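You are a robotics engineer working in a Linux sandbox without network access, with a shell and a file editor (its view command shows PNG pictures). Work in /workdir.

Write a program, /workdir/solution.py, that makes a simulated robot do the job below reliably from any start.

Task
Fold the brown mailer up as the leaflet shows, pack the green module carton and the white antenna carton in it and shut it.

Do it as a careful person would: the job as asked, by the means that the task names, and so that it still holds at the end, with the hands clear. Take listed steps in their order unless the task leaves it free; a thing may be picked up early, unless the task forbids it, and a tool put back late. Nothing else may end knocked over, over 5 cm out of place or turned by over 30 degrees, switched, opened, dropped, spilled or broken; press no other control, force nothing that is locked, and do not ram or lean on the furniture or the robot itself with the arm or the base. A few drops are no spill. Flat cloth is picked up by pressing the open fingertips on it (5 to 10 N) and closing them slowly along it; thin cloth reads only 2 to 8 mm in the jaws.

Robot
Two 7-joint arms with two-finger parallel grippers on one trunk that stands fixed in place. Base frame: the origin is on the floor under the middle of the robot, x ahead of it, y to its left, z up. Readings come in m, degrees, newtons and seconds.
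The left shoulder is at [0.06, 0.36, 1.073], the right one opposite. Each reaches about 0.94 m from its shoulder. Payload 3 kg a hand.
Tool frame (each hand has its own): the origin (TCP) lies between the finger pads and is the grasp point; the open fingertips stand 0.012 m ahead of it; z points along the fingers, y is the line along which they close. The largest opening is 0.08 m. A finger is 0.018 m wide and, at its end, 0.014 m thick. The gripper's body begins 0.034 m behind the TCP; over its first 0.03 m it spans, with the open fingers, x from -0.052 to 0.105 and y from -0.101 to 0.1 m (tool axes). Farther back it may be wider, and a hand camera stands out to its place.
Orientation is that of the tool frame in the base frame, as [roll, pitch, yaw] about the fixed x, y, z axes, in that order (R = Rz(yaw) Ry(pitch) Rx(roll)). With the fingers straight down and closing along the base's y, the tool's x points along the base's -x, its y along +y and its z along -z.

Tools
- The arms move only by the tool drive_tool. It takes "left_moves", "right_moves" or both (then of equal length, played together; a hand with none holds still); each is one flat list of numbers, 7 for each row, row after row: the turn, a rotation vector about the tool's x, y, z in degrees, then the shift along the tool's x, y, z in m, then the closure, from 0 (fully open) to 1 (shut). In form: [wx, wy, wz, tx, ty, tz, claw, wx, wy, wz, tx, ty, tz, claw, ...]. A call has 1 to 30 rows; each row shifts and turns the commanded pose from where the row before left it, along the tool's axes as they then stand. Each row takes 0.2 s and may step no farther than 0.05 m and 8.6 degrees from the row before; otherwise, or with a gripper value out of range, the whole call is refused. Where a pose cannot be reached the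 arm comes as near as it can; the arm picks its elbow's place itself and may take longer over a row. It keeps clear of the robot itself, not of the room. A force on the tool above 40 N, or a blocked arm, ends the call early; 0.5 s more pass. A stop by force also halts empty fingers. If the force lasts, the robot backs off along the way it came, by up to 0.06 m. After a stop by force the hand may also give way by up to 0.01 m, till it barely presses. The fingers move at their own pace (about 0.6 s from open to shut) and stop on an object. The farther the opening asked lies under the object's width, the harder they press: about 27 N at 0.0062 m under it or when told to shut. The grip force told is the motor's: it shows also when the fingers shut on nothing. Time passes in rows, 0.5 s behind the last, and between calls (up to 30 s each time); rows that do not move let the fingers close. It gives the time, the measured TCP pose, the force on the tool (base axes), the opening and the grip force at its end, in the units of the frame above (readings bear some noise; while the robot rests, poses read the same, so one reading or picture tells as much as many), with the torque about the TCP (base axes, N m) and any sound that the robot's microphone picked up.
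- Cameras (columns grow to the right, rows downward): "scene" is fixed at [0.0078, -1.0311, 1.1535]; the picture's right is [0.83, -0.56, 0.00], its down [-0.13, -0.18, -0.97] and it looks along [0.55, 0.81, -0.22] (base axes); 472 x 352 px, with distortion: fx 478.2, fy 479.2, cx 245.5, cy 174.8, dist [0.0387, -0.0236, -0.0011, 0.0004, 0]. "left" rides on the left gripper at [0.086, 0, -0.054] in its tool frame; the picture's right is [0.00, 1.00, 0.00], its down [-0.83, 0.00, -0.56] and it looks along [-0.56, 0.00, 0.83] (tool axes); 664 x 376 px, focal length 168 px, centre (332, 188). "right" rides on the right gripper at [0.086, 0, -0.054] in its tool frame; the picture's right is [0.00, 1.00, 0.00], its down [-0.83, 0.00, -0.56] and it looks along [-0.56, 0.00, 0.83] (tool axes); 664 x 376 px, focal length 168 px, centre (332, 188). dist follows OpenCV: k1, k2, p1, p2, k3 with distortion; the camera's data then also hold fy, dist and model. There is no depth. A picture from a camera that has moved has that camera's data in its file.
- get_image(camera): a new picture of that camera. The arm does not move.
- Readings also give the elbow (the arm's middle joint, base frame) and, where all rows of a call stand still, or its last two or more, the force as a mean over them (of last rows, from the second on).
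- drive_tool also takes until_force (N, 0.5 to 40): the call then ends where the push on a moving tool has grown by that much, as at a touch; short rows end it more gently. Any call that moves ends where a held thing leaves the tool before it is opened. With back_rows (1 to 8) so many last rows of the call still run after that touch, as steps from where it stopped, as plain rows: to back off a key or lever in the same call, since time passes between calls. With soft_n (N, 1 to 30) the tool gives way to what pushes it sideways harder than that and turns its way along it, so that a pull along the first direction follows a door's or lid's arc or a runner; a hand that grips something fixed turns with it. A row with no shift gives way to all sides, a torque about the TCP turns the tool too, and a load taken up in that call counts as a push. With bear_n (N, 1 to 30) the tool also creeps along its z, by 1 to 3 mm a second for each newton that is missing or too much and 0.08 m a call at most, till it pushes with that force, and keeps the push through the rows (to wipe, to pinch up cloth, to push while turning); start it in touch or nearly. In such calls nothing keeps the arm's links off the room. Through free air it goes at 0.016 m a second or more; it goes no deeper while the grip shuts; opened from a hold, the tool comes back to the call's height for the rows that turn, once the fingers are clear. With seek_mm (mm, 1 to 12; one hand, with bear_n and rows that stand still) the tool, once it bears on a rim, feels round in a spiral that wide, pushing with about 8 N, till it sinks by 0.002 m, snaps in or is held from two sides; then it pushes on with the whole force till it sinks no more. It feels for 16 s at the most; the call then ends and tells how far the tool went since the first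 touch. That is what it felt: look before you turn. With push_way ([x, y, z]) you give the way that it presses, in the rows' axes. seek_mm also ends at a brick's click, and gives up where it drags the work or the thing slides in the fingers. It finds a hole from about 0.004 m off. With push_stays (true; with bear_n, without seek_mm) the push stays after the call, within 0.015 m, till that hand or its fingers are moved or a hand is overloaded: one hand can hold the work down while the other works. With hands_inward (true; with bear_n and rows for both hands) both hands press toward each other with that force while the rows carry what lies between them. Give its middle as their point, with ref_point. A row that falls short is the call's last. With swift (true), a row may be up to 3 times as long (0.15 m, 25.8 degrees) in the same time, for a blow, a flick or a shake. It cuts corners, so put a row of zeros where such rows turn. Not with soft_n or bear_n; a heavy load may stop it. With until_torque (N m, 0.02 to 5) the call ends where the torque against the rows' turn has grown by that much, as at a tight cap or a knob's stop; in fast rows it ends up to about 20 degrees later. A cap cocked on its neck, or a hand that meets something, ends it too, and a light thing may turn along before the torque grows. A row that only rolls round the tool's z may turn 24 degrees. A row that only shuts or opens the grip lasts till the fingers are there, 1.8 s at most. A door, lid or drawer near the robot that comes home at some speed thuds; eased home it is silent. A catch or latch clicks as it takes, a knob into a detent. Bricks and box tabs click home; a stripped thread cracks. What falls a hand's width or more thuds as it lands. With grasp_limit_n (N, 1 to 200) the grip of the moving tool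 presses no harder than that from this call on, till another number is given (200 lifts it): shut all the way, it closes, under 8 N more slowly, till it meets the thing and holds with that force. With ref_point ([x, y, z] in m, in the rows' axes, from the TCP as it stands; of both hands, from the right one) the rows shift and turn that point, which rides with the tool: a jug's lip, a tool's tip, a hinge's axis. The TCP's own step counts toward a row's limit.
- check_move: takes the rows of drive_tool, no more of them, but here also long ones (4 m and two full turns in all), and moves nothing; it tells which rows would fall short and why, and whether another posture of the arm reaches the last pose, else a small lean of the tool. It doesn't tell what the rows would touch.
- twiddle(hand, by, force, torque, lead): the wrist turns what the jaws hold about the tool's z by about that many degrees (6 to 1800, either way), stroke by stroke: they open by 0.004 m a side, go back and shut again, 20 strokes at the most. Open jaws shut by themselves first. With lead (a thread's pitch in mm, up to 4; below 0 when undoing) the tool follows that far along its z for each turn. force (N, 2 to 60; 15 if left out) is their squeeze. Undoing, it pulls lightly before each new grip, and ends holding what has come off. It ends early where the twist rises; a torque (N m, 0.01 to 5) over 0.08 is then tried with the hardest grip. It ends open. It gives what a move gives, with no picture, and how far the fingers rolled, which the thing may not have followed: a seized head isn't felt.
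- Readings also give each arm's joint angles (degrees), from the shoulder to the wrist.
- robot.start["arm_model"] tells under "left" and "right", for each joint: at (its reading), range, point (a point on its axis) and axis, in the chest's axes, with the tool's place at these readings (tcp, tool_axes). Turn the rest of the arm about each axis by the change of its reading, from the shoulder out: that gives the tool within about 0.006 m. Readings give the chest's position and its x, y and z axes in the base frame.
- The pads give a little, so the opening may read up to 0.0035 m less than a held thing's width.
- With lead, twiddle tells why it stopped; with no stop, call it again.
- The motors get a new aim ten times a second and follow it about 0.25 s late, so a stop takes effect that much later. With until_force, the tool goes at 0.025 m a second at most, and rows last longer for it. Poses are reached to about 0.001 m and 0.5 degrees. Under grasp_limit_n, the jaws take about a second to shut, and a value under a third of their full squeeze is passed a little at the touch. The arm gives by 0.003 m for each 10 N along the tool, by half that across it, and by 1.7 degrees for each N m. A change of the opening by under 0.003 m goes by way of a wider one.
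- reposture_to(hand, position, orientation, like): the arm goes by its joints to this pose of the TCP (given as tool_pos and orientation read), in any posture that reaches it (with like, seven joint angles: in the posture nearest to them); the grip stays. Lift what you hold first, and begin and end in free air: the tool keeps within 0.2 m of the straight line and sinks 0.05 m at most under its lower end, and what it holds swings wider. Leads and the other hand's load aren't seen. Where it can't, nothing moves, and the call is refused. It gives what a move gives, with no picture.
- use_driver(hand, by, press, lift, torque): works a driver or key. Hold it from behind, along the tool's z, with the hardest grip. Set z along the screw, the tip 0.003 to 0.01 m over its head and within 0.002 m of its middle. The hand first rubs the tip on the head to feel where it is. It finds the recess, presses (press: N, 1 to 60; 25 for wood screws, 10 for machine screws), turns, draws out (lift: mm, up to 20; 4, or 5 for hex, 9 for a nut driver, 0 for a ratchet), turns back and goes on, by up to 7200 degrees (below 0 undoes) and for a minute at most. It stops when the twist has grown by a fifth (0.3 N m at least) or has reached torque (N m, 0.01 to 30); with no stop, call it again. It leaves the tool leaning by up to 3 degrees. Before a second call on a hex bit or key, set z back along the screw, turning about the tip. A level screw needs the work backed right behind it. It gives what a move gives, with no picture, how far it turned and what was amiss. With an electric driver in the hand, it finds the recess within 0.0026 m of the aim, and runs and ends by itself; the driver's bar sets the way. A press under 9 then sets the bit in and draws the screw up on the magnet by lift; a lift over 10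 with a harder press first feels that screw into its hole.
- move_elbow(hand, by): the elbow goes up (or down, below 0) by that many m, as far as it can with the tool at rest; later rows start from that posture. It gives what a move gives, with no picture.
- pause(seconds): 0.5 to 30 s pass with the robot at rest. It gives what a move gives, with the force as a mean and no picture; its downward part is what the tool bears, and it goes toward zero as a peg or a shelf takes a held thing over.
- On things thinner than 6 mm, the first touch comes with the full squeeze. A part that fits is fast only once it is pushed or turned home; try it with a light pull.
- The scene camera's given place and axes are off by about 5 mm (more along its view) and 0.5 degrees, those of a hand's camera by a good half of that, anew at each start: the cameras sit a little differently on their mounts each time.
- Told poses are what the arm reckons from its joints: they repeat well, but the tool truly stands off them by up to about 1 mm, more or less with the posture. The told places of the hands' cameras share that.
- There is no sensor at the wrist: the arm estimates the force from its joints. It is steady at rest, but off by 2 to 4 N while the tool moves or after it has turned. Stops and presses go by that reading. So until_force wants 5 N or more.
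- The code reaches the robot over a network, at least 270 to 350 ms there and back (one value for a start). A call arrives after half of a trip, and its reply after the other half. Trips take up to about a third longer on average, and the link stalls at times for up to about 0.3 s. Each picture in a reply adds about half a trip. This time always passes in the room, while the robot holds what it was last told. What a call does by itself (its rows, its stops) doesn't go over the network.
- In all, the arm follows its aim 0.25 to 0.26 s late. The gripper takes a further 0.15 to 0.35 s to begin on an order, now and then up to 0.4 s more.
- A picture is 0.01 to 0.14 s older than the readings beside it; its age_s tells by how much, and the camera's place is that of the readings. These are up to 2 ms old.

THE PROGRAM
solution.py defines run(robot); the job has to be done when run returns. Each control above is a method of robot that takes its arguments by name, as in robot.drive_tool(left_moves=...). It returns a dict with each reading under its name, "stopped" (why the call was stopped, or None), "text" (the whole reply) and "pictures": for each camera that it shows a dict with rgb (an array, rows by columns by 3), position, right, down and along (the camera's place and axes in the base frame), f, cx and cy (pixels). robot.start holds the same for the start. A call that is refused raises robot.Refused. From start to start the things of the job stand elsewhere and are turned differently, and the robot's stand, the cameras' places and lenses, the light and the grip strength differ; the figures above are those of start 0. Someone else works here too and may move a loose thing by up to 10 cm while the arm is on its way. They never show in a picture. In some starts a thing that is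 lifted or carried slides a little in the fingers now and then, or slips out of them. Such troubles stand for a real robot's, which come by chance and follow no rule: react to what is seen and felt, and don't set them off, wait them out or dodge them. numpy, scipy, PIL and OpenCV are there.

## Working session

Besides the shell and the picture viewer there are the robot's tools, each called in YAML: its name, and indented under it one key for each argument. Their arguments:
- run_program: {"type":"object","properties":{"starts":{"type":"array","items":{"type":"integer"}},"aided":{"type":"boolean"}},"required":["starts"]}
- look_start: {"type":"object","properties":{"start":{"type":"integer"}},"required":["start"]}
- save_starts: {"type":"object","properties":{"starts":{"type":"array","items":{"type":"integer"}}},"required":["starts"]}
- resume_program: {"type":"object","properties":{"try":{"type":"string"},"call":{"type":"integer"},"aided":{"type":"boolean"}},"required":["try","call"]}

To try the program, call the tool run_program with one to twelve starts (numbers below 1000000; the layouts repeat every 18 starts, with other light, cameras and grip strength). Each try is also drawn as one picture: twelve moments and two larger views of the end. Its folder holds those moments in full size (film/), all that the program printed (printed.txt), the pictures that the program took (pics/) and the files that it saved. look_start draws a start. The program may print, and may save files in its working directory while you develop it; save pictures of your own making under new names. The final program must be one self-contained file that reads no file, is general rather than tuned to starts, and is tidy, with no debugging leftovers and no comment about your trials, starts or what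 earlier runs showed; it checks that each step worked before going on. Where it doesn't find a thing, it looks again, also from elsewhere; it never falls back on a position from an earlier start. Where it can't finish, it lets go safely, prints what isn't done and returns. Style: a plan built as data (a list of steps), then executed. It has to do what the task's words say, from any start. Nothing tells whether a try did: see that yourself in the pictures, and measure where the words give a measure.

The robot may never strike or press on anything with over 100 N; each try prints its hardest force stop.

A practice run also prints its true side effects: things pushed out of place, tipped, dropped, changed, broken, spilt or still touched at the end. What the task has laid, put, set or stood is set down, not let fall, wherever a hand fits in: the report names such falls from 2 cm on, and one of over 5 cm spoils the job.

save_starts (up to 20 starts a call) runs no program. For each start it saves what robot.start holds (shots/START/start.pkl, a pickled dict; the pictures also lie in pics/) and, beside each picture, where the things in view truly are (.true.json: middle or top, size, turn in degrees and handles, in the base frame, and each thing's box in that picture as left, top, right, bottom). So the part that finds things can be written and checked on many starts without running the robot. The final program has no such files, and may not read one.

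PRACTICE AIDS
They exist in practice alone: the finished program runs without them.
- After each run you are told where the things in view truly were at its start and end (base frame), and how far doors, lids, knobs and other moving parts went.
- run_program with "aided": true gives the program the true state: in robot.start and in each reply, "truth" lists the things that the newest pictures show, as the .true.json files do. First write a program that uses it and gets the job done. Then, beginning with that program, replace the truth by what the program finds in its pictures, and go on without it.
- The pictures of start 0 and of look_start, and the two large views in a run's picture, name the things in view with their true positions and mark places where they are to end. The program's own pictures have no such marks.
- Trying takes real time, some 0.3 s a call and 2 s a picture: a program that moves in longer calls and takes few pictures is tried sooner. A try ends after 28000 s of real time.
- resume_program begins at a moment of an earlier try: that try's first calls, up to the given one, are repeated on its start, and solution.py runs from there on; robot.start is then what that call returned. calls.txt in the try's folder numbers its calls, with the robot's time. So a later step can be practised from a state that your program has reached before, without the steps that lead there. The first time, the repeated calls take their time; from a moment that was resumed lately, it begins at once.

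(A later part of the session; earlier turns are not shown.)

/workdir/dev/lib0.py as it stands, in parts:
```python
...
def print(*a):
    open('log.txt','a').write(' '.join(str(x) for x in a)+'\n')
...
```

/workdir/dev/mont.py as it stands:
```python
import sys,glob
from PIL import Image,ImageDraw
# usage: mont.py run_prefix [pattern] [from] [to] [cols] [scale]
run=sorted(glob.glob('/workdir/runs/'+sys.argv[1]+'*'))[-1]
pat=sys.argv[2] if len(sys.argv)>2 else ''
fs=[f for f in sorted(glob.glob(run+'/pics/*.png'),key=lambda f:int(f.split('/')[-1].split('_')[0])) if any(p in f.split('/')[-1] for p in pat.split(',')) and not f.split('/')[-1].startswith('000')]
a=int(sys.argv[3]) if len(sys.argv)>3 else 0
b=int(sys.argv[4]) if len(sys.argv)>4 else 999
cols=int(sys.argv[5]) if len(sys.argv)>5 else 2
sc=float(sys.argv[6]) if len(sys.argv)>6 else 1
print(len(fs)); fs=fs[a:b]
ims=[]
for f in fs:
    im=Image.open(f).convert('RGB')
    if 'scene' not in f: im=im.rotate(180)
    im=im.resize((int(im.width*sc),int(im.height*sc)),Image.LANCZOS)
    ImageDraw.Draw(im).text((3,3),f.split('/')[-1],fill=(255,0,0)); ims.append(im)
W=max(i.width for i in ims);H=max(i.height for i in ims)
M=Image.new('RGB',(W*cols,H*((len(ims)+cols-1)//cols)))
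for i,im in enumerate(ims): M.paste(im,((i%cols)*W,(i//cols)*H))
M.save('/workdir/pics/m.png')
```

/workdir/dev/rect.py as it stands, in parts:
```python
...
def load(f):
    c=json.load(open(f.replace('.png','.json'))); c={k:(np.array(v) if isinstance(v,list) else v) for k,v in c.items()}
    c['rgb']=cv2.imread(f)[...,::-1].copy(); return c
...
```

```bash
cd /workdir && cat src/50_job.py src/90_run.py && cat dev/debug.py dev/build.py dev/r.sh
```

```text
class Flap:
    """A flap's plane of motion: r runs outward from its crease, z up from the table."""

    def __init__(self, crease, outward, length):
        self.crease, self.outward, self.length = vec(*crease), vec(*outward), length
        self.yaw = np.degrees(np.arctan2(outward[0], -outward[1]))

    def way(self, r, z, lean=0.0, yaw=0.0, gap=0.0):
        return np.r_[self.crease + r * self.outward, z, self.yaw + yaw, lean * self.outward, gap]

    def behind(self, angle, radius, aside=0.0):
        """A point of the flap's outside and the normal there; aside runs along u or v."""
        outward, along = np.r_[self.outward, 0], np.r_[np.abs(self.outward[::-1]), 0]
        return outside(np.r_[self.crease, CARD / 2] + aside * along, outward, vec(0, 0, 1), angle, radius)


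def outside(hinge, flat, square, angle, radius):
    """A point and the normal on the outside of a panel that turns from flat toward square."""
    normal = sin(angle) * flat - cos(angle) * square
    return hinge + radius * (cos(angle) * flat + sin(angle) * square) + CARD / 2 * normal, normal


def touching(spot, yaw, lean_u, lean_v):
    """The way point at which the shut fingertips touch a panel at a spot (point, normal)."""
    point, normal = spot
    way = vec(*point, yaw, lean_u, lean_v, 0)
    axes = tool_axes(way + [0, 0, 0, 90, 0, 0, 0])
    way[:3] += normal * (np.abs(normal @ axes[:, :2]) @ [9, 14])
    return way


def blend(*keys, step=5.0):
    """Rows of numbers that run evenly through the keys, a step apart at most."""
    keys = np.array(keys, float)
    legs = [np.linspace(a, b, int(np.ceil(np.abs(b - a).max() / step)) + 1)[1:] for a, b in zip(keys, keys[1:])]
    return np.vstack([keys[0], *legs])


REST_POSTURE = (3, 8, 0, 136, 31, 41, -112)
FRONT_FLAP = {side: Flap((58 * side, -FLOOR_V), (0, -1), WALL) for side in HANDS}
BACK_FLAP = Flap((0, FLOOR_V), (0, 1), WALL)
TUCK_FLAP = Flap((0, FLOOR_V + WALL + LID), (0, 1), TUCK)


class Job:
    def __init__(self, robot):
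        self.robot = robot
        self.arms = Arms(robot)
        self.box = None
        self.first = RIGHT
        self.work_x = 470.0

    # Moves in the box frame.

    def go(self, hand, *ways, step=40.0):
        self.go_both({hand: ways}, step)

    def go_both(self, paths, step=40.0):
        self.arms.move({hand: [self.box.to_base(vec(*way)) for way in ways] for hand, ways in paths.items()}, step)

    def aim(self, hand):
        return self.box.to_local(self.arms.aim[hand])

    def felt(self, hand):
        return self.box.to_local(self.arms.felt(hand))

    def hop(self, hand, way, height=110.0):
        """Go up, across and down to a way point."""
        up, over = self.aim(hand), vec(*way)
        up[2], over[2] = max(up[2], height), max(over[2], height)
        self.go(hand, up, over, way)
        self.arms.settle(hand)

    def shift(self, hand, u=0.0, v=0.0, z=0.0, step=40.0):
        self.go(hand, self.aim(hand) + [u, v, z, 0, 0, 0, 0], step=step)

    def grip(self, hand, gap):
        self.arms.move({hand: [np.r_[self.arms.aim[hand][:6], gap]]})
        return self.arms.felt(hand)[6]

    def rest(self, *hands):
        """Take hands up and out to their own sides, from where their cameras see the work."""
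        paths = {}
        for hand in hands:
            up = self.arms.aim[hand].copy()
            up[2] = max(up[2], TABLE + 110)
            paths[hand] = [up, mirrored_base(hand, (560, -300, TABLE + 170, 90, 0, -20, 80))]
        self.arms.move(paths)
        for hand in hands:
            self.arms.reposture(hand, paths[hand][-1], REST_POSTURE)

    # Handling card.

    def press(self, hand, u, v, yaw, lean=15.0, depth=6.0, gap=0.0):
        """Hold the blank down with fingers that lean toward their camera."""
        way = vec(u, v, CARD + 9 * sin(lean), yaw, lean * sin(yaw), -lean * cos(yaw), gap)
        self.hop(hand, raised(way, 8), 70)
        self.go(hand, raised(way, -depth), step=2)

    def lift_edge(self, hand, flap, hold=None, top=52.0):
        """Lift a flat flap by friction on its edge, so that it stays a little off the table."""
        length = flap.length

        def corner(r, z):
            return flap.way(r + 9, z + 0.3, -2)

        def stuck():
            return ((self.felt(hand) - self.aim(hand))[:2]) @ flap.outward

        self.hop(hand, corner(length - 29, 9))
        self.go(hand, corner(length - 29, 0.5), step=1.2)
        table = self.felt(hand)[2] - CARD + 0.2
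        self.go(hand, corner(length - 29, 8), corner(length + 7, 8), corner(length + 7, 3), step=8)
        if hold:
            self.press(-hand, *hold, depth=8.5)
        z, slack = table + 0.6, 2.0
        self.go(hand, corner(length + 7, z), step=0.8)
        for r in np.arange(length + 5, length - 12, -1.2):
            z = max(z + 0.6 * (table + 0.3 - self.felt(hand)[2]), table - 1)
            self.go(hand, corner(r, z), step=1.5)
            slack = min(slack, stuck())
            if stuck() - slack > 2:
                break
        else:
            raise Trouble("the flap's edge was not felt")
        offset = r + stuck() - slack - length
        angles = np.r_[0, span(0, top, 5)]
        radii = length - np.interp(angles, [0, 10, 30, 50], [6, 7.5, 6.5, 4.5])
        arc = [corner(offset + r * cos(a), z + r * sin(a)) for a, r in zip(angles, radii)]
        brace = self.aim(-hand) + np.r_[4 * flap.outward, 0, 0, 0, 0, 0]
        self.go_both({hand: arc, -hand: [brace] * len(arc)})
        lifted = stuck() - slack > 1.8
        away = np.r_[flap.outward, 0, 0, 0, 0, 0]
        self.go_both({hand: [arc[-1] + 5 * away, arc[-1] + 0.7 * length * away],
                      -hand: [raised(brace - 3 * away, 2)] * 2}, 8)
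        if not lifted:
            raise Trouble("the flap's edge slipped off the fingers")

    def pinch(self, hand, flap, yaw, angle):
        """Get the open jaws round a lifted flap's edge, raise it to the angle and shut them."""
        gap, depth = 36.0, 20.0

        def round_edge(at, lean):
            r = flap.length * cos(at) + CARD / 2 * sin(at) - depth * sin(lean) - gap / 2 * cos(lean)
            z = CARD / 2 * (1 - cos(at)) + flap.length * sin(at) - depth * cos(lean) + gap / 2 * sin(lean)
            return flap.way(r, z, lean, yaw, gap)

        first = np.degrees(np.arcsin(26.5 / flap.length))
        last = angle - np.degrees(np.arcsin((gap - CARD) / 2 / flap.length))
        self.hop(hand, round_edge(first, 27) + np.r_[20 * flap.outward, 0, 0, 0, 0, 0])
        self.go(hand, *[round_edge(a, np.interp(a, [first, last], [27, 90 - angle])) for a in span(first, last)], step=4)
        if not 1.0 < self.grip(hand, 0) < 5.0:
            raise Trouble("the flap is not in the jaws")

    def swing(self, hand, flap, by, step=8.0):
        """Turn a pinched flap about its crease."""
        start = self.aim(hand)
        crease = np.r_[flap.crease, CARD / 2]
        axis = vec(flap.outward[1], -flap.outward[0], 0)
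        self.go(hand, *[np.r_[crease + turn(*(a * axis)) @ (start[:3] - crease), start[3],
                              start[4:6] - a * flap.outward, 0] for a in span(0, by)], step=step)

    def drag(self, hand, goal):
        """Slide the blank by the pinched flap to the goal frame."""
        held = self.aim(hand) + [0, 0, 3, 0, 0, 0, 0]
        first, last = (frame.point((0, BLANK_MIDDLE, 0)) for frame in (self.box, goal))
        path = []
        for part in np.linspace(0, 1, 25):
            heading = self.box.heading + wrap(goal.heading - self.box.heading) * np.clip(1.25 * part - 0.25, 0, 1)
            middle = first + (last - first) * min(1, 3 * part)
            origin = middle[:2] - BLANK_MIDDLE * vec(cos(heading), sin(heading))
            path.append(Frame(*origin, heading).to_base(held))
        self.arms.move({hand: path}, 12)
        self.box = goal
        self.shift(hand, z=-3, step=1.5)

    def let_go(self, hand, gap=60.0, back=45.0):
        self.grip(hand, gap)
        way = self.arms.aim[hand].copy()
        way[:3] -= back * tool_axes(way)[:, 2]
        self.arms.move({hand: [way]}, 15)

    def recover(self):
        """Let go of everything, draw back and look again."""
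        for hand in HANDS:
            if self.arms.aim[hand][2] < TABLE + 160:
                self.let_go(hand, max(self.arms.aim[hand][6], 20))
        self.rest(LEFT, RIGHT)
        self.locate()

    # The steps.

    def survey(self):
        self.rest(LEFT, RIGHT)
        self.locate()

    def turn_by_tuck(self):
        """A blank whose lid points at the robot is laid sideways, which brings its front wall in reach."""
        if abs(wrap(self.box.heading)) < 100:
            return
        hand = RIGHT if wrap(self.box.heading) < 0 else LEFT
        self.lift_edge(hand, TUCK_FLAP, (0, FLOOR_V + WALL + 40, 0, 27))
        self.pinch(hand, TUCK_FLAP, 90 * hand, 62)
        self.rest(-hand)
        self.swing(hand, TUCK_FLAP, 28)
        self.drag(hand, Frame(self.work_x, BLANK_MIDDLE * hand, -90 * hand))
        self.swing(hand, TUCK_FLAP, -28)
        self.let_go(hand)
        self.rest(hand)
        self.locate()

    def turn_by_front(self):
        hand = self.first = LEFT if wrap(self.box.heading) < 0 else RIGHT
        flap = FRONT_FLAP[hand]
        self.lift_edge(hand, flap, (48 * hand, 20, 180, 27))
        self.pinch(hand, flap, 90 * hand, 62)
        self.rest(-hand)
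        self.swing(hand, flap, 28)
        self.drag(hand, Frame(self.work_x, 0, 0))

    def break_back_crease(self):
        hand = self.first
        held = self.aim(hand)
        hold = vec(-60 * hand, FLOOR_V + 32, CARD + 6, 180, -21 * hand, 21, 0)

        def tilted(angle):
            return held + [0, 2 * FLOOR_V * (1 - cos(angle)), 2 * FLOOR_V * sin(angle), 0, 0, 0, 0]

        self.hop(-hand, raised(hold, 8), 70)
        self.go(-hand, raised(hold, -9), step=2)
        self.go(hand, *map(tilted, span(0, 88)), step=8)
        self.go(hand, *map(tilted, span(88, 42)), step=12)
        self.go(-hand, raised(hold, 15), step=6)
        self.go(-hand, hold + [-140 * hand, 0, 60, 0, 0, 0, 0])
        self.rest(-hand)
        self.go(hand, *map(tilted, span(42, 3)), step=12)
        self.go(hand, tilted(0.5), step=1.5)

    def hand_over(self):
        hand = self.first
        self.hold_side(-hand)
        self.let_go(hand)
        self.rest(hand)

    def hold_side(self, hand):
        self.press(hand, 190 * hand, 0, 90 * hand, lean=22, depth=8, gap=66)

    def fold_back_wall(self):
        hand = self.first

        def pushing(angle, radius, u, lean_u, lean_v):
            return mirrored(hand, touching(BACK_FLAP.behind(angle, radius, u), -90, lean_u, lean_v))

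        def sweep(*keys, step):
            self.go(hand, *[pushing(*key) for key in blend(*keys)], step=step)

        self.hop(hand, pushing(18, 135, 165, 55, 0), 130)
        K=[(18, 135, 165, 55, 0), (18, 135, 110, 55, 0), (35, 138, 110, 60, 0), (70, 145, 108, 58, 20), (125, 140, 106, 50, 28),
              (125, 130, 70, 35, 32), (125, 55, 30, 20, 32), (138, 55, 30, 20, 30), (150, 55, 30, 20, 28), (157, 55, 30, 20, 28)]
        for a,b in zip(K,K[1:]): sweep(a,b,step=12 if b[0]<130 else 3); log(F(hand),self.arms.reading['right_joint angles'])
        self.robot.pause(seconds=12)
        sweep((157, 55, 30, 20, 28), (125, 55, 30, 20, 32), (105, 130, 70, 35, 32), (100, 140, 106, 50, 28), (70, 145, 108, 58, 20), (70, 145, 190, 58, 20), step=12)
        self.rest(hand)
        self.locate()

    def fold_back_ear(self, side):
        hand = side * self.first

        def pushing(angle):
            turned = np.interp(angle, [-50, 0, 40, 60, 90], [-18, 6, 22, 42, 90])
            lean = np.interp(turned, [10, 25, 42, 65, 90], [42, 32, 21, 13, 10])
            hinge = vec(EAR_U, FLOOR_V, np.interp(lean, [10, 42], [28, 36]))
            spot = outside(hinge, vec(1, 0, 0), vec(0, -1, 0), angle, np.interp(angle, [-50, 0], [58, 45]))
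            return mirrored(hand, touching(spot, 90 - turned, lean * cos(turned), -lean * sin(turned)))

        self.go(hand, pushing(-48) + mirrored(hand, (50, 0, 20, 0, 0, 0, 0)), pushing(-48))
        for a,b in ((-48,30),(30,90),(90,140),(140,180)):
            self.go(hand, *map(pushing, span(a, b)), step=6)
        snap()
        self.go(hand, *map(pushing, span(180, 70, 10)), step=10)
        self.shift(hand, u=70 * hand, z=60)
        self.rest(hand)
        self.locate()

    def change_hands(self, side):
        hand = side * self.first
        self.shift(-hand, z=15, step=6)
        self.rest(-hand)
        self.hold_side(hand)

    def fold_front_wall(self, side):
        hand = side * self.first

        def pushing(angle):
            return touching(FRONT_FLAP[hand].behind(angle, 55, -28 * hand), 0, 0, -np.interp(angle, [70, 140], [27, 12]))

        self.hop(hand, pushing(35))
        self.go(hand, *map(pushing, span(35, 135)), step=5)
        self.go(hand, *map(pushing, span(135, 157)), step=3); log(F(hand))
        self.robot.pause(seconds=12)
        self.go(hand, *map(pushing, span(157, 70, 10)), step=10)
        self.rest(hand)
        self.locate()

    def fold_front_ear(self, side):
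        hand = side * self.first

        def pushing(angle):
            spot = outside(vec(EAR_U, -FLOOR_V, 24), vec(1, 0, 0), vec(0, 1, 0), angle, 40)
            return mirrored(hand, touching(spot, 0, 0, 0))

        self.hop(hand, pushing(-48))
        for a,b in ((-48,30),(30,90),(90,140),(140,180)):
            self.go(hand, *map(pushing, span(a, b)), step=6)
        snap()
        self.go(hand, *map(pushing, span(180, 70, 10)), step=10)
        self.rest(hand)
        self.locate()


def mirrored_base(hand, way):
    return vec(*way) * [1, hand, 1, hand, 1, hand, 1]


PLAN = [
    ("find the things", Job.survey, ()),
    ("lay the blank sideways", Job.turn_by_tuck, ()),
    ("turn the front to the robot", Job.turn_by_front, ()),
    ("raise the back wall", Job.break_back_crease, ()),
    ("hand over", Job.hand_over, ()),
    ("fold the back wall", Job.fold_back_wall, ()),
    ("fold the front wall", Job.fold_front_wall, (1,)),
    ("fold a back ear", Job.fold_back_ear, (1,)),
    ("fold a front ear", Job.fold_front_ear, (1,)),
    ("change hands", Job.change_hands, (1,)),
    ("fold a back ear", Job.fold_back_ear, (-1,)),
    ("fold a front ear", Job.fold_front_ear, (-1,)),
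]


def run(robot):
    job = Job(robot)
    for name, step, arguments in PLAN:
        step(job, *arguments)


# ---- development wrapper ----
import pickle, base64, traceback
np.set_printoptions(precision=1,suppress=True,linewidth=200)
def log(*a): open('log.txt','a').write(' '.join(str(x) for x in a)+'\n')
def things(r):
    T=r.get('truth',[]); return T['things'] if isinstance(T,dict) else T
def abbr(n): return ''.join(w[0] for w in n[13:].split())
_last={}
def changes(r,full=False):
    out=[]
    for t in things(r):
        if t['name']=='brown mailer': k,v='box',(*[round(x*1000) for x in t['centre']],round(wrap(t['yaw']+90)),t['tilt'])
        elif t['name'].startswith('brown mailer') and 'now' in t: k,v=abbr(t['name']),round(t['now'])
        elif 'carton' in t['name'] and 'centre' in t: k,v=t['name'][0].upper(),(*[round(x*1000) for x in t['centre']],round(t['yaw']),t['tilt'])
        else: continue
        if (full and v) or np.abs(np.array(_last.get(k,0))-v).max()>1: out.append('%s=%s'%(k,str(v).replace(' ',''))); _last[k]=v
    return ' '.join(sorted(out))
QUIET=[0]
def tr(k,r=None):
    for t in things(r or JOB.arms.reading):
        if t['name'].startswith('brown mailer') and abbr(t['name'])==k: return t
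_drive=Arms.drive
def drive(s,paths):
    try: _drive(s,paths)
    finally:
        B=JOB.box or Frame(0,0,90); o=[]
        for h,ws in paths.items():
            c=B.to_local(ws[-1]); e=B.to_local(s.felt(h))-c
            o+=[HANDS[h][0].upper(),' '.join('%d'%round(x) for x in c)]+(['err',e[:6] if abs(e[3:6]).max()>1.2 else e[:3]] if abs(e[:6]).max()>1.2 else [])+(['w%.1f'%(e[6]+c[6])] if abs(e[6])>.6 else [])
            if JOINTS: o+=[[round(x) for x in s.reading[HANDS[h]+'_joint angles']]]
        if not QUIET[0]: log(s.reading['t'],*o,'|',changes(s.reading),*[l for l in s.reading['text'].split('\n') if 'sound' in l])
Arms.drive=drive
_rep=Arms.reposture
def rep(s,h,w,l):
    t=s.reading['t']; _rep(s,h,w,l)
    if s.reading['t']>t: log(s.reading['t'],'reposture',h,(s.felt(h)-s.aim[h])[:6],[round(x) for x in s.reading[HANDS[h]+'_joint angles']])
Arms.reposture=rep
PIV={'back wall':(0,61.5),'front wall':(0,-61.5),'left outer wall':(-98.3,0),'right outer wall':(98.3,0)}
def true_frame(r):
    p=[];q=[]
    for t in things(r):
        if not t['name'].startswith('brown mailer'): continue
        n=t['name'][13:]
        if n=='':
            c=complex(*t['centre'][:2])*1000; p+=[-50,50]; q+=[c+k*np.exp(1j*np.radians(t['yaw'])) for k in (-50,50)]
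        if n in PIV: p.append(complex(*PIV[n])); q.append(complex(*t['pivot'][:2])*1000)
    if len(p)<2: return None
    p=np.array(p);q=np.array(q); r=((q-q.mean())*np.conj(p-p.mean())).sum(); r/=abs(r); o=q.mean()-r*p.mean()
    return Frame(o.real,o.imag,wrap(np.degrees(np.angle(r))+90))
def true_locate(s,*a,**k):
    for c in ('left','right','scene'):
        r=s.robot.get_image(camera=c); s.box=true_frame(r) or s.box
    log('   pose',s.box.origin,round(s.box.heading,1),changes(r,True))
if not hasattr(Job,'locate') or TRUTH: Job.locate=true_locate
def snap(*cams):
    for c in cams or ('scene',): r=JOB.robot.get_image(camera=c)
    log('   snap',cams,changes(r))
def run(robot):
    global JOB
    JOB=job=Job(robot)
    if STATE:
        st=pickle.loads(base64.b64decode(STATE)); job.arms.aim=st.pop('aim')
        job.__dict__.update({k:(Frame(*v[1:]) if isinstance(v,tuple) and v[:1]==('Frame',) else v) for k,v in st.items()})
    for i,(name,step,args) in enumerate(PLAN+[('end',lambda j:0,())]):
        if i<FIRST: continue
        st={k:(('Frame',*v.origin[:2],v.heading) if isinstance(v,Frame) else v) for k,v in job.__dict__.items() if k not in('robot','arms')}
        t=robot.pause(seconds=.5)['t']; st['aim']=job.arms.aim
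        pickle.dump((t,pickle.dumps(st)),open('state_%d.pkl'%i,'wb')); log('STEP',i,name,args,t)
        if i>LAST: break
        for attempt in range(4):
            try: step(job,*args); break
            except Exception as e:
                log('FAIL',repr(e)[:150] if isinstance(e,Trouble) else traceback.format_exc(),[[round(x) for x in job.arms.reading[n+'_joint angles']] for n in ('left','right')]); snap('left','right','scene')
                if 'lift_edge' not in traceback.format_exc() or attempt==3 or not isinstance(e,Trouble): return
                job.recover()
def F(h): return vec(*JOB.arms.reading[HANDS[h]+'_force'])@JOB.box.axes
#!/usr/bin/env python3
# build.py [final] [from=RUN:STEP] [last=N] [truth=1] [joints=1]
import sys,glob,pickle,base64,os
os.chdir('/workdir')
o=dict(a.split('=') for a in sys.argv[1:] if '=' in a)
s=''.join(open(f).read() for f in sorted(glob.glob('src/*.py')))
if 'final' not in sys.argv:
    state='';first=0
    if 'from' in o:
        r,first=o['from'].split(':'); run=sorted(glob.glob('runs/'+r+'*'))[-1]
        t,b=pickle.load(open(run+'/state_%s.pkl'%first,'rb')); state=base64.b64encode(b).decode()
        print('resume',run[5:],[l.split()[0] for l in open(run+'/calls.txt') if 'pause' in l and abs(float(l.split()[1])-t)<.26])
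        first=o.get('first',first)
    s+='\nSTATE=%r;FIRST=%s;LAST=%s;TRUTH=%s;JOINTS=%s\n'%(state,first,o.get('last',99),o.get('truth',0),o.get('joints',0))+open('dev/debug.py').read()+(open('dev/exp.py').read() if 'exp' in sys.argv else '')
open('solution.py','w').write(s); compile(s,'solution.py','exec')
#!/bin/bash
# show last run's log (from STEP $S on) and montage
cd /workdir; R=$(ls runs | tail -1); echo $(date +%T) $R; awk -v s=${S:-0} '/^STEP/{n=$2} n>=s||/FAIL/' runs/$R/log.txt | grep -v -E "^[0-9.]+ [RL] [^e]*\| $" | tail -n ${N:-60} | cut -c1-${C:-330}; [ -n "$1" ] && python3 dev/mont.py $R "$@"; true
```

resume_program:
  try: "043_start0"
  call: 86
  aided: true

```text
start 0: the program ran to its end; ended at 258 s after 10 calls; force stops 0; side effects: trial box right back ear is still touched; trial box left inner is still touched; trial box flap is still touched; picture: runs/044_start0/film.png
truly, at the start (base frame, m): brown mailer middle [0.443, 0.05, 0.741], turned -77.0 degrees; green module carton middle [0.665, 0.307, 0.749], turned -151.0 degrees; brown mailer inside top [0.447, 0.051, 0.743], turned -77.0 degrees; white antenna carton middle [0.76, -0.343, 0.749], turned 175.0 degrees; brown mailer left lid wing middle [0.597, 0.201, 0.741], turned to 0.0 degrees (shut 90.0, open 0.0); brown mailer left back ear middle [0.503, 0.19, 0.741], turned to 0.0 degrees (shut 90.0, open 0.0); green test plug middle [0.609, -0.61, 0.746], turned 90.0 degrees; green test plug middle [0.609, -0.57, 0.746], turned 90.0 degrees; brown mailer lid middle [0.622, 0.093, 0.741], turned to -0.0 degrees (shut 90.0, open 0.0); brown mailer back wall middle [0.533, 0.072, 0.741], turned to -0.0 degrees (shut 90.0, open 0.0); brown mailer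 left outer wall middle [0.413, 0.176, 0.741], turned to 0.0 degrees (shut 90.0, open 0.0); yellow test plug middle [0.609, -0.55, 0.746], turned 90.0 degrees; brown mailer left wall top middle [0.404, 0.21, 0.741], turned to 0.0 degrees (shut 90.0, open 0.0); brown mailer left inner wall middle [0.396, 0.244, 0.741], turned to 0.0 degrees (shut 90.0, open 0.0); brown mailer tuck flap middle [0.708, 0.113, 0.741], turned to -0.0 degrees (shut 90.0, open 0.0); yellow test plug middle [0.609, -0.51, 0.746], turned 90.0 degrees
truly, at the end (base frame, m): brown mailer middle [0.474, -0.002, 0.743], turned -90.0 degrees; green module carton middle [0.665, 0.307, 0.749], turned -151.0 degrees; brown mailer inside top [0.478, -0.002, 0.744], turned -90.0 degrees; white antenna carton middle [0.76, -0.343, 0.749], turned 175.0 degrees; brown mailer left inner wall middle [0.473, 0.197, 0.741], turned to 1.4 degrees (shut 90.0, open 0.0); brown mailer right back ear middle [0.537, -0.072, 0.774], turned to 159.3 degrees (shut 90.0, open 0.0); brown mailer left wall top middle [0.474, 0.163, 0.742], turned to 0.8 degrees (shut 90.0, open 0.0); brown mailer back wall middle [0.547, -0.002, 0.772], turned to 69.0 degrees (shut 90.0, open 0.0); brown mailer left outer wall middle [0.474, 0.128, 0.743], turned to -3.0 degrees (shut 90.0, open 0.0); brown mailer right outer wall middle [0.474, -0.132, 0.742], turned to 0.7 degrees (shut 90.0, open 0.0); brown mailer left front ear middle [0.4, 0.117, 0.775], turned to -26.8 degrees (shut 90.0, open 0.0); brown mailer front wall middle [0.412, -0.003, 0.774], turned to 90.0 degrees (shut 90.0, open 0.0); brown mailer left back ear middle [0.556, 0.118, 0.769], turned to -23.0 degrees (shut 90.0, open 0.0); brown mailer lid middle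 [0.581, -0.003, 0.857], turned to -2.0 degrees (shut 90.0, open 0.0); brown mailer right lid wing middle [0.582, -0.114, 0.856], turned to -1.4 degrees (shut 90.0, open 0.0); brown mailer right wall top middle [0.474, -0.167, 0.742], turned to 0.1 degrees (shut 90.0, open 0.0)
truly, parts that move: brown mailer left lid wing turns from 90 (shut) to 0 (open) degrees: 0 at the start, 0 to 0.4 on the way, 0.3 at the end; brown mailer left back ear turns from 90 (shut) to 0 (open) degrees: 0 at the start, -44.7 to 0.2 on the way, -23 at the end; brown mailer lid turns from 90 (shut) to 0 (open) degrees: -0 at the start, -2 to 4.7 on the way, -2 at the end; brown mailer back wall turns from 90 (shut) to 0 (open) degrees: -0 at the start, -0 to 152.1 on the way, 69 at the end; brown mailer left outer wall turns from 90 (shut) to 0 (open) degrees: 0 at the start, -3 to 2.1 on the way, -3 at the end; brown mailer left wall top turns from 90 (shut) to 0 (open) degrees: 0 at the start, -0.5 to 3.2 on the way, 0.8 at the end; brown mailer left inner wall turns from 90 (shut) to 0 (open) degrees: 0 at the start, 0 to 2.9 on the way, 1.4 at the end; brown mailer tuck flap turns from 90 (shut) to 0 (open) degrees: -0 at the start, -0 to -0 on the way, -0 at the end
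```

```bash
cd /workdir && dev/r.sh; cat dev/mont.py
```

```text
03:03:49 044_start0
STEP 7 fold a back ear (1,) 239.1
241.6 R 120 116 36 107 40 12 0 | G=(665,307,749,-151,0) W=(760,-343,749,175,0) box=(474,-2,742,0,0) bw=91 lbe=-23 lfe=-27 rbe=-23
245.8 R 142 53 35 72 35 -11 0 err [1.2 0.1 0.6] | rbe=24 rfe=-27
251.2 R 110 16 28 0 0 -10 0 | bw=78 rbe=98
254.2 R 71 19 28 0 0 -10 0 | bw=75 fw=90 rbe=135
256.6 R 50 51 28 0 0 -10 0 err [  3.8 -11.3  -1. ] | bw=69 l=-2 low=-3 rbe=159
FAIL Trouble('right hand out of reach, approached as far as the arm can: row 8 (row 8: joint 5, 6 at its end (1 is at the shoulder); short by 0.007 m and 1 [[20, 25, 2, 141, 74, 20, -139], [35, 46, 4, 93, 163, -33, -129]]
   snap ('left', 'right', 'scene') 
import sys,glob
from PIL import Image,ImageDraw
# usage: mont.py run_prefix [pattern] [from] [to] [cols] [scale]
run=sorted(glob.glob('/workdir/runs/'+sys.argv[1]+'*'))[-1]
pat=sys.argv[2] if len(sys.argv)>2 else ''
fs=[f for f in sorted(glob.glob(run+'/pics/*.png'),key=lambda f:int(f.split('/')[-1].split('_')[0])) if any(p in f.split('/')[-1] for p in pat.split(',')) and not f.split('/')[-1].startswith('000')]
a=int(sys.argv[3]) if len(sys.argv)>3 else 0
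b=int(sys.argv[4]) if len(sys.argv)>4 else 999
cols=int(sys.argv[5]) if len(sys.argv)>5 else 2
sc=float(sys.argv[6]) if len(sys.argv)>6 else 1
print(len(fs)); fs=fs[a:b]
ims=[]
for f in fs:
    im=Image.open(f).convert('RGB')
    if 'scene' not in f: im=im.rotate(180)
    im=im.resize((int(im.width*sc),int(im.height*sc)),Image.LANCZOS)
    ImageDraw.Draw(im).text((3,3),f.split('/')[-1],fill=(255,0,0)); ims.append(im)
W=max(i.width for i in ims);H=max(i.height for i in ims)
M=Image.new('RGB',(W*cols,H*((len(ims)+cols-1)//cols)))
for i,im in enumerate(ims): M.paste(im,((i%cols)*W,(i//cols)*H))
M.save('/workdir/pics/m.png')
```

View /workdir/pics/leaf.png

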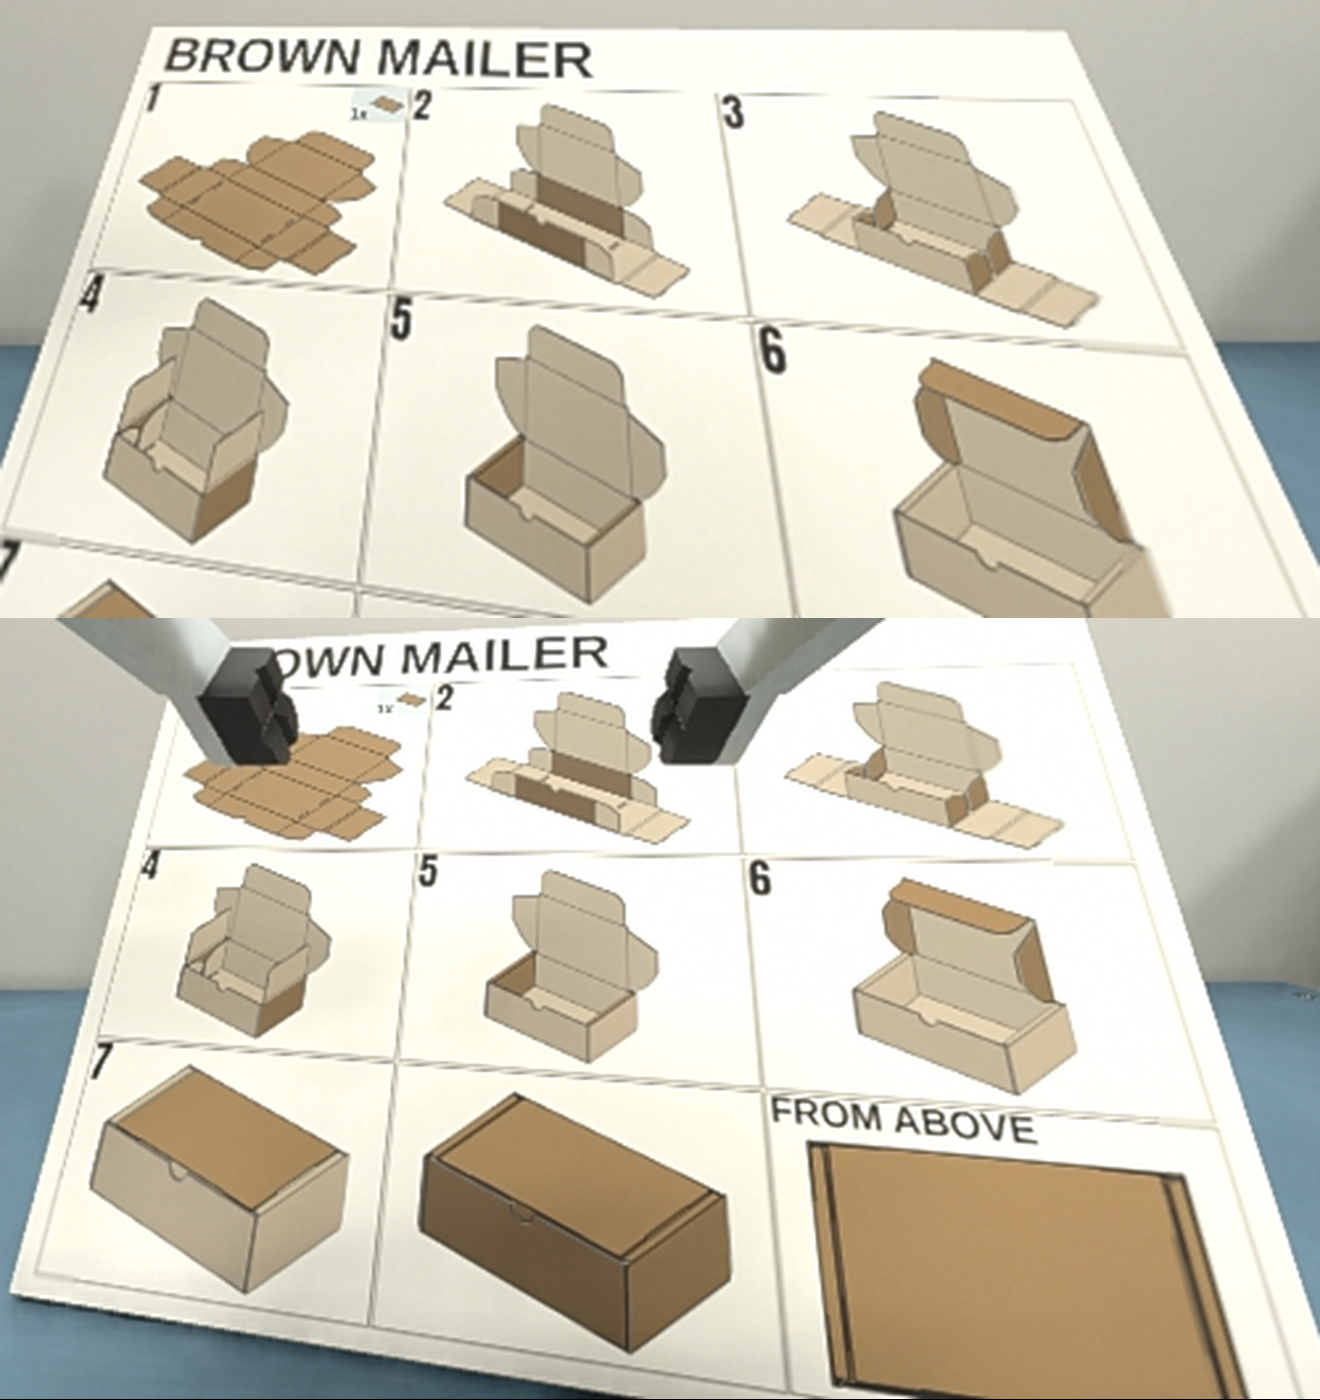

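```bash
cd /workdir && python3 dev/mont.py 044 "" 0 9 2
```

```text
3
```

View /workdir/runs/044_start0/film.png

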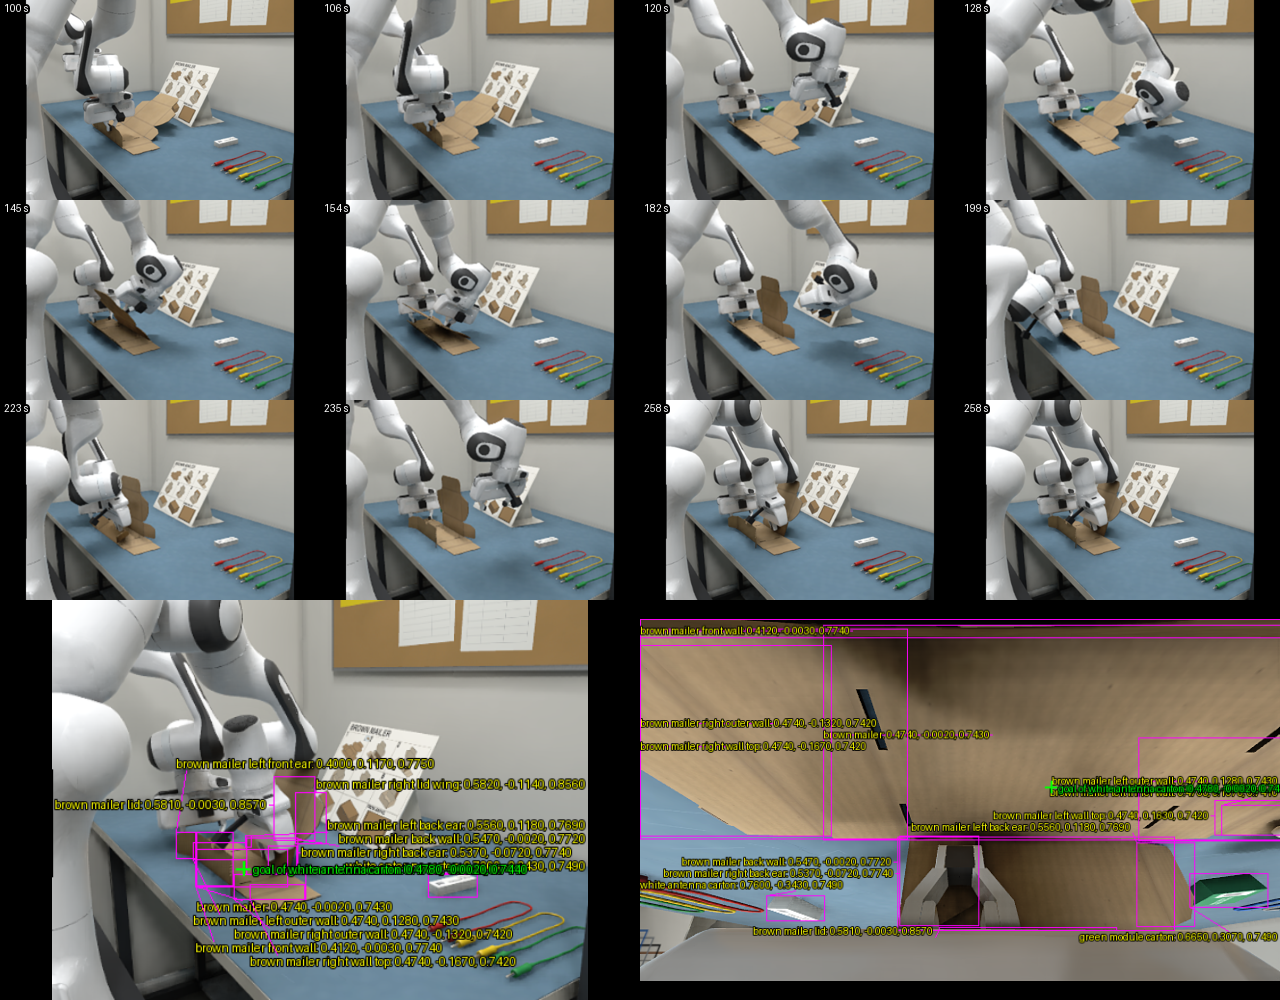

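```bash
cd /workdir && python3 -c "
import pickle
s=pickle.load(open('shots/0/start.pkl','rb'))
print(s.keys())
import json
for k,v in s['arm_model'].items(): print(k, json.dumps(v))
"; grep -h "\[.*, .*, .*, .*, .*, .*, .*\]" runs/043*/log.txt | cut -c1-200 | head -40; ls runs/043*; head -5 runs/043*/calls.txt | cut -c1-300
```

```text
dict_keys(['stopped', 'text', 't', 'left_tool_pos', 'left_orientation', 'left_force', 'left_torque', 'left_grip_width', 'left_gripper_force', 'left_joint angles', 'left_elbow', 'right_tool_pos', 'right_orientation', 'right_force', 'right_torque', 'right_grip_width', 'right_gripper_force', 'right_joint angles', 'right_elbow', 'chest position', 'chest axes', 'pictures', 'arm_model'])
left {"at": [10.26, -1.39, 6.48, 127.97, 0.23, 53.41, 16.75], "range": [[-164.0, 164.0], [-99.0, 99.0], [-164.0, 164.0], [6.0, 174.0], [-164.0, 164.0], [-33.0, 179.0], [-209.0, 119.0]], "point": [[0.06, 0.36, 0.0], [0.06, 0.36, 0.0], [0.0524, 0.3614, 0.3159], [0.1314, 0.3376, 0.3179], [0.4739, 0.2351, 0.1553], [0.4739, 0.2351, 0.1553], [0.5582, 0.2099, 0.0483]], "axis": [[0.0, 0.0, -1.0], [0.178, 0.984, 0.0], [0.0239, -0.0043, -0.9997], [0.2879, 0.9577, 0.0027], [-0.7694, 0.2296, 0.596], [0.2857, 0.9583, -0.0004], [0.0001, 0.0004, 1.0]], "slides": [false, false, false, false, false, false, false], "tcp": [0.5582, 0.2099, -0.0517], "tool_axes": [[-1.0, -0.0027, 0.0001], [-0.0027, 1.0, -0.0004], [-0.0001, -0.0004, -1.0]]}
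right {"at": [-38.7, 5.26, -1.95, 126.5, 0.2, 48.11, -40.75], "range": [[-164.0, 164.0], [-99.0, 99.0], [-164.0, 164.0], [6.0, 174.0], [-164.0, 164.0], [-33.0, 179.0], [-209.0, 119.0]], "point": [[0.06, -0.36, 0.0], [0.06, -0.36, 0.0], [0.0826, -0.3781, 0.3147], [0.1449, -0.4316, 0.3071], [0.4036, -0.6545, 0.1129], [0.4036, -0.6545, 0.1129], [0.4704, -0.7122, 0.0061]], "axis": [[0.0, 0.0, 1.0], [0.6253, 0.7804, 0.0], [0.0715, -0.0573, 0.9958], [0.6514, 0.7587, -0.0031], [0.5647, -0.4875, -0.6659], [0.6532, 0.7572, -0.0005], [0.0015, -0.0019, -1.0]], "slides": [false, false, false, false, false, false, false], "tcp": [0.4705, -0.7124, -0.0939], "tool_axes": [[-1.0, 0.0005, -0.0015], [0.0005, 1.0, -0.0019], [0.0015, -0.0019, -1.0]]}
119.6 reposture 1 [ 0.   0.9  0.6 -0.  -0.2  0.2] [2, 3, 1, 140, 31, 40, -112]
[ 4.8 -2.   0.1] [10.3, 46.0, 0.8, 101.7, 77.2, 54.9, 40.1]
[-2.4 -1.8 -2.5] [8.0, 41.3, 2.3, 105.9, 79.1, 58.6, 38.5]
[-1.4 -0.1 -2.1] [8.5, 33.4, 0.4, 108.9, 64.3, 73.2, 58.0]
[-2.  -1.  -0.4] [12.6, 20.4, 1.5, 130.3, 60.3, 68.5, 59.9]
[-0.4 -3.  -0.9] [19.5, 23.0, 1.8, 123.7, 48.6, 65.1, 77.0]
[-0.8 -1.8  0.8] [27.1, 37.3, -0.2, 107.1, 36.4, 63.1, 92.3]
[-4.   3.  -0.8] [29.2, 35.8, -1.3, 111.1, 38.5, 58.8, 90.3]
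[-3.5  7.3  8.7] [30.0, 34.7, -1.0, 113.8, 39.3, 54.7, 89.4]
[-3.5  5.7 12.1] [30.1, 34.9, -0.9, 114.2, 39.5, 54.1, 89.2]
233.8 reposture 1 [ 0.2 -0.4  0.2  0.1  0.   0.2] [6, 4, -3, 139, 32, 41, -112]
FAIL Trouble('a hand was held back') [[21, 25, 2, 141, 74, 20, -139], [6, 30, 11, 126, 84, 31, -142]]
calls.txt
film
film.png
log.txt
pics
printed.txt
solution.py
state_4.pkl
state_5.pkl
state_6.pkl
state_7.pkl
1 1.2 s pause
2 2.5 s pause
3 6.3 s drive_tool
4 6.6 s get_image
5 7.0 s get_image
```

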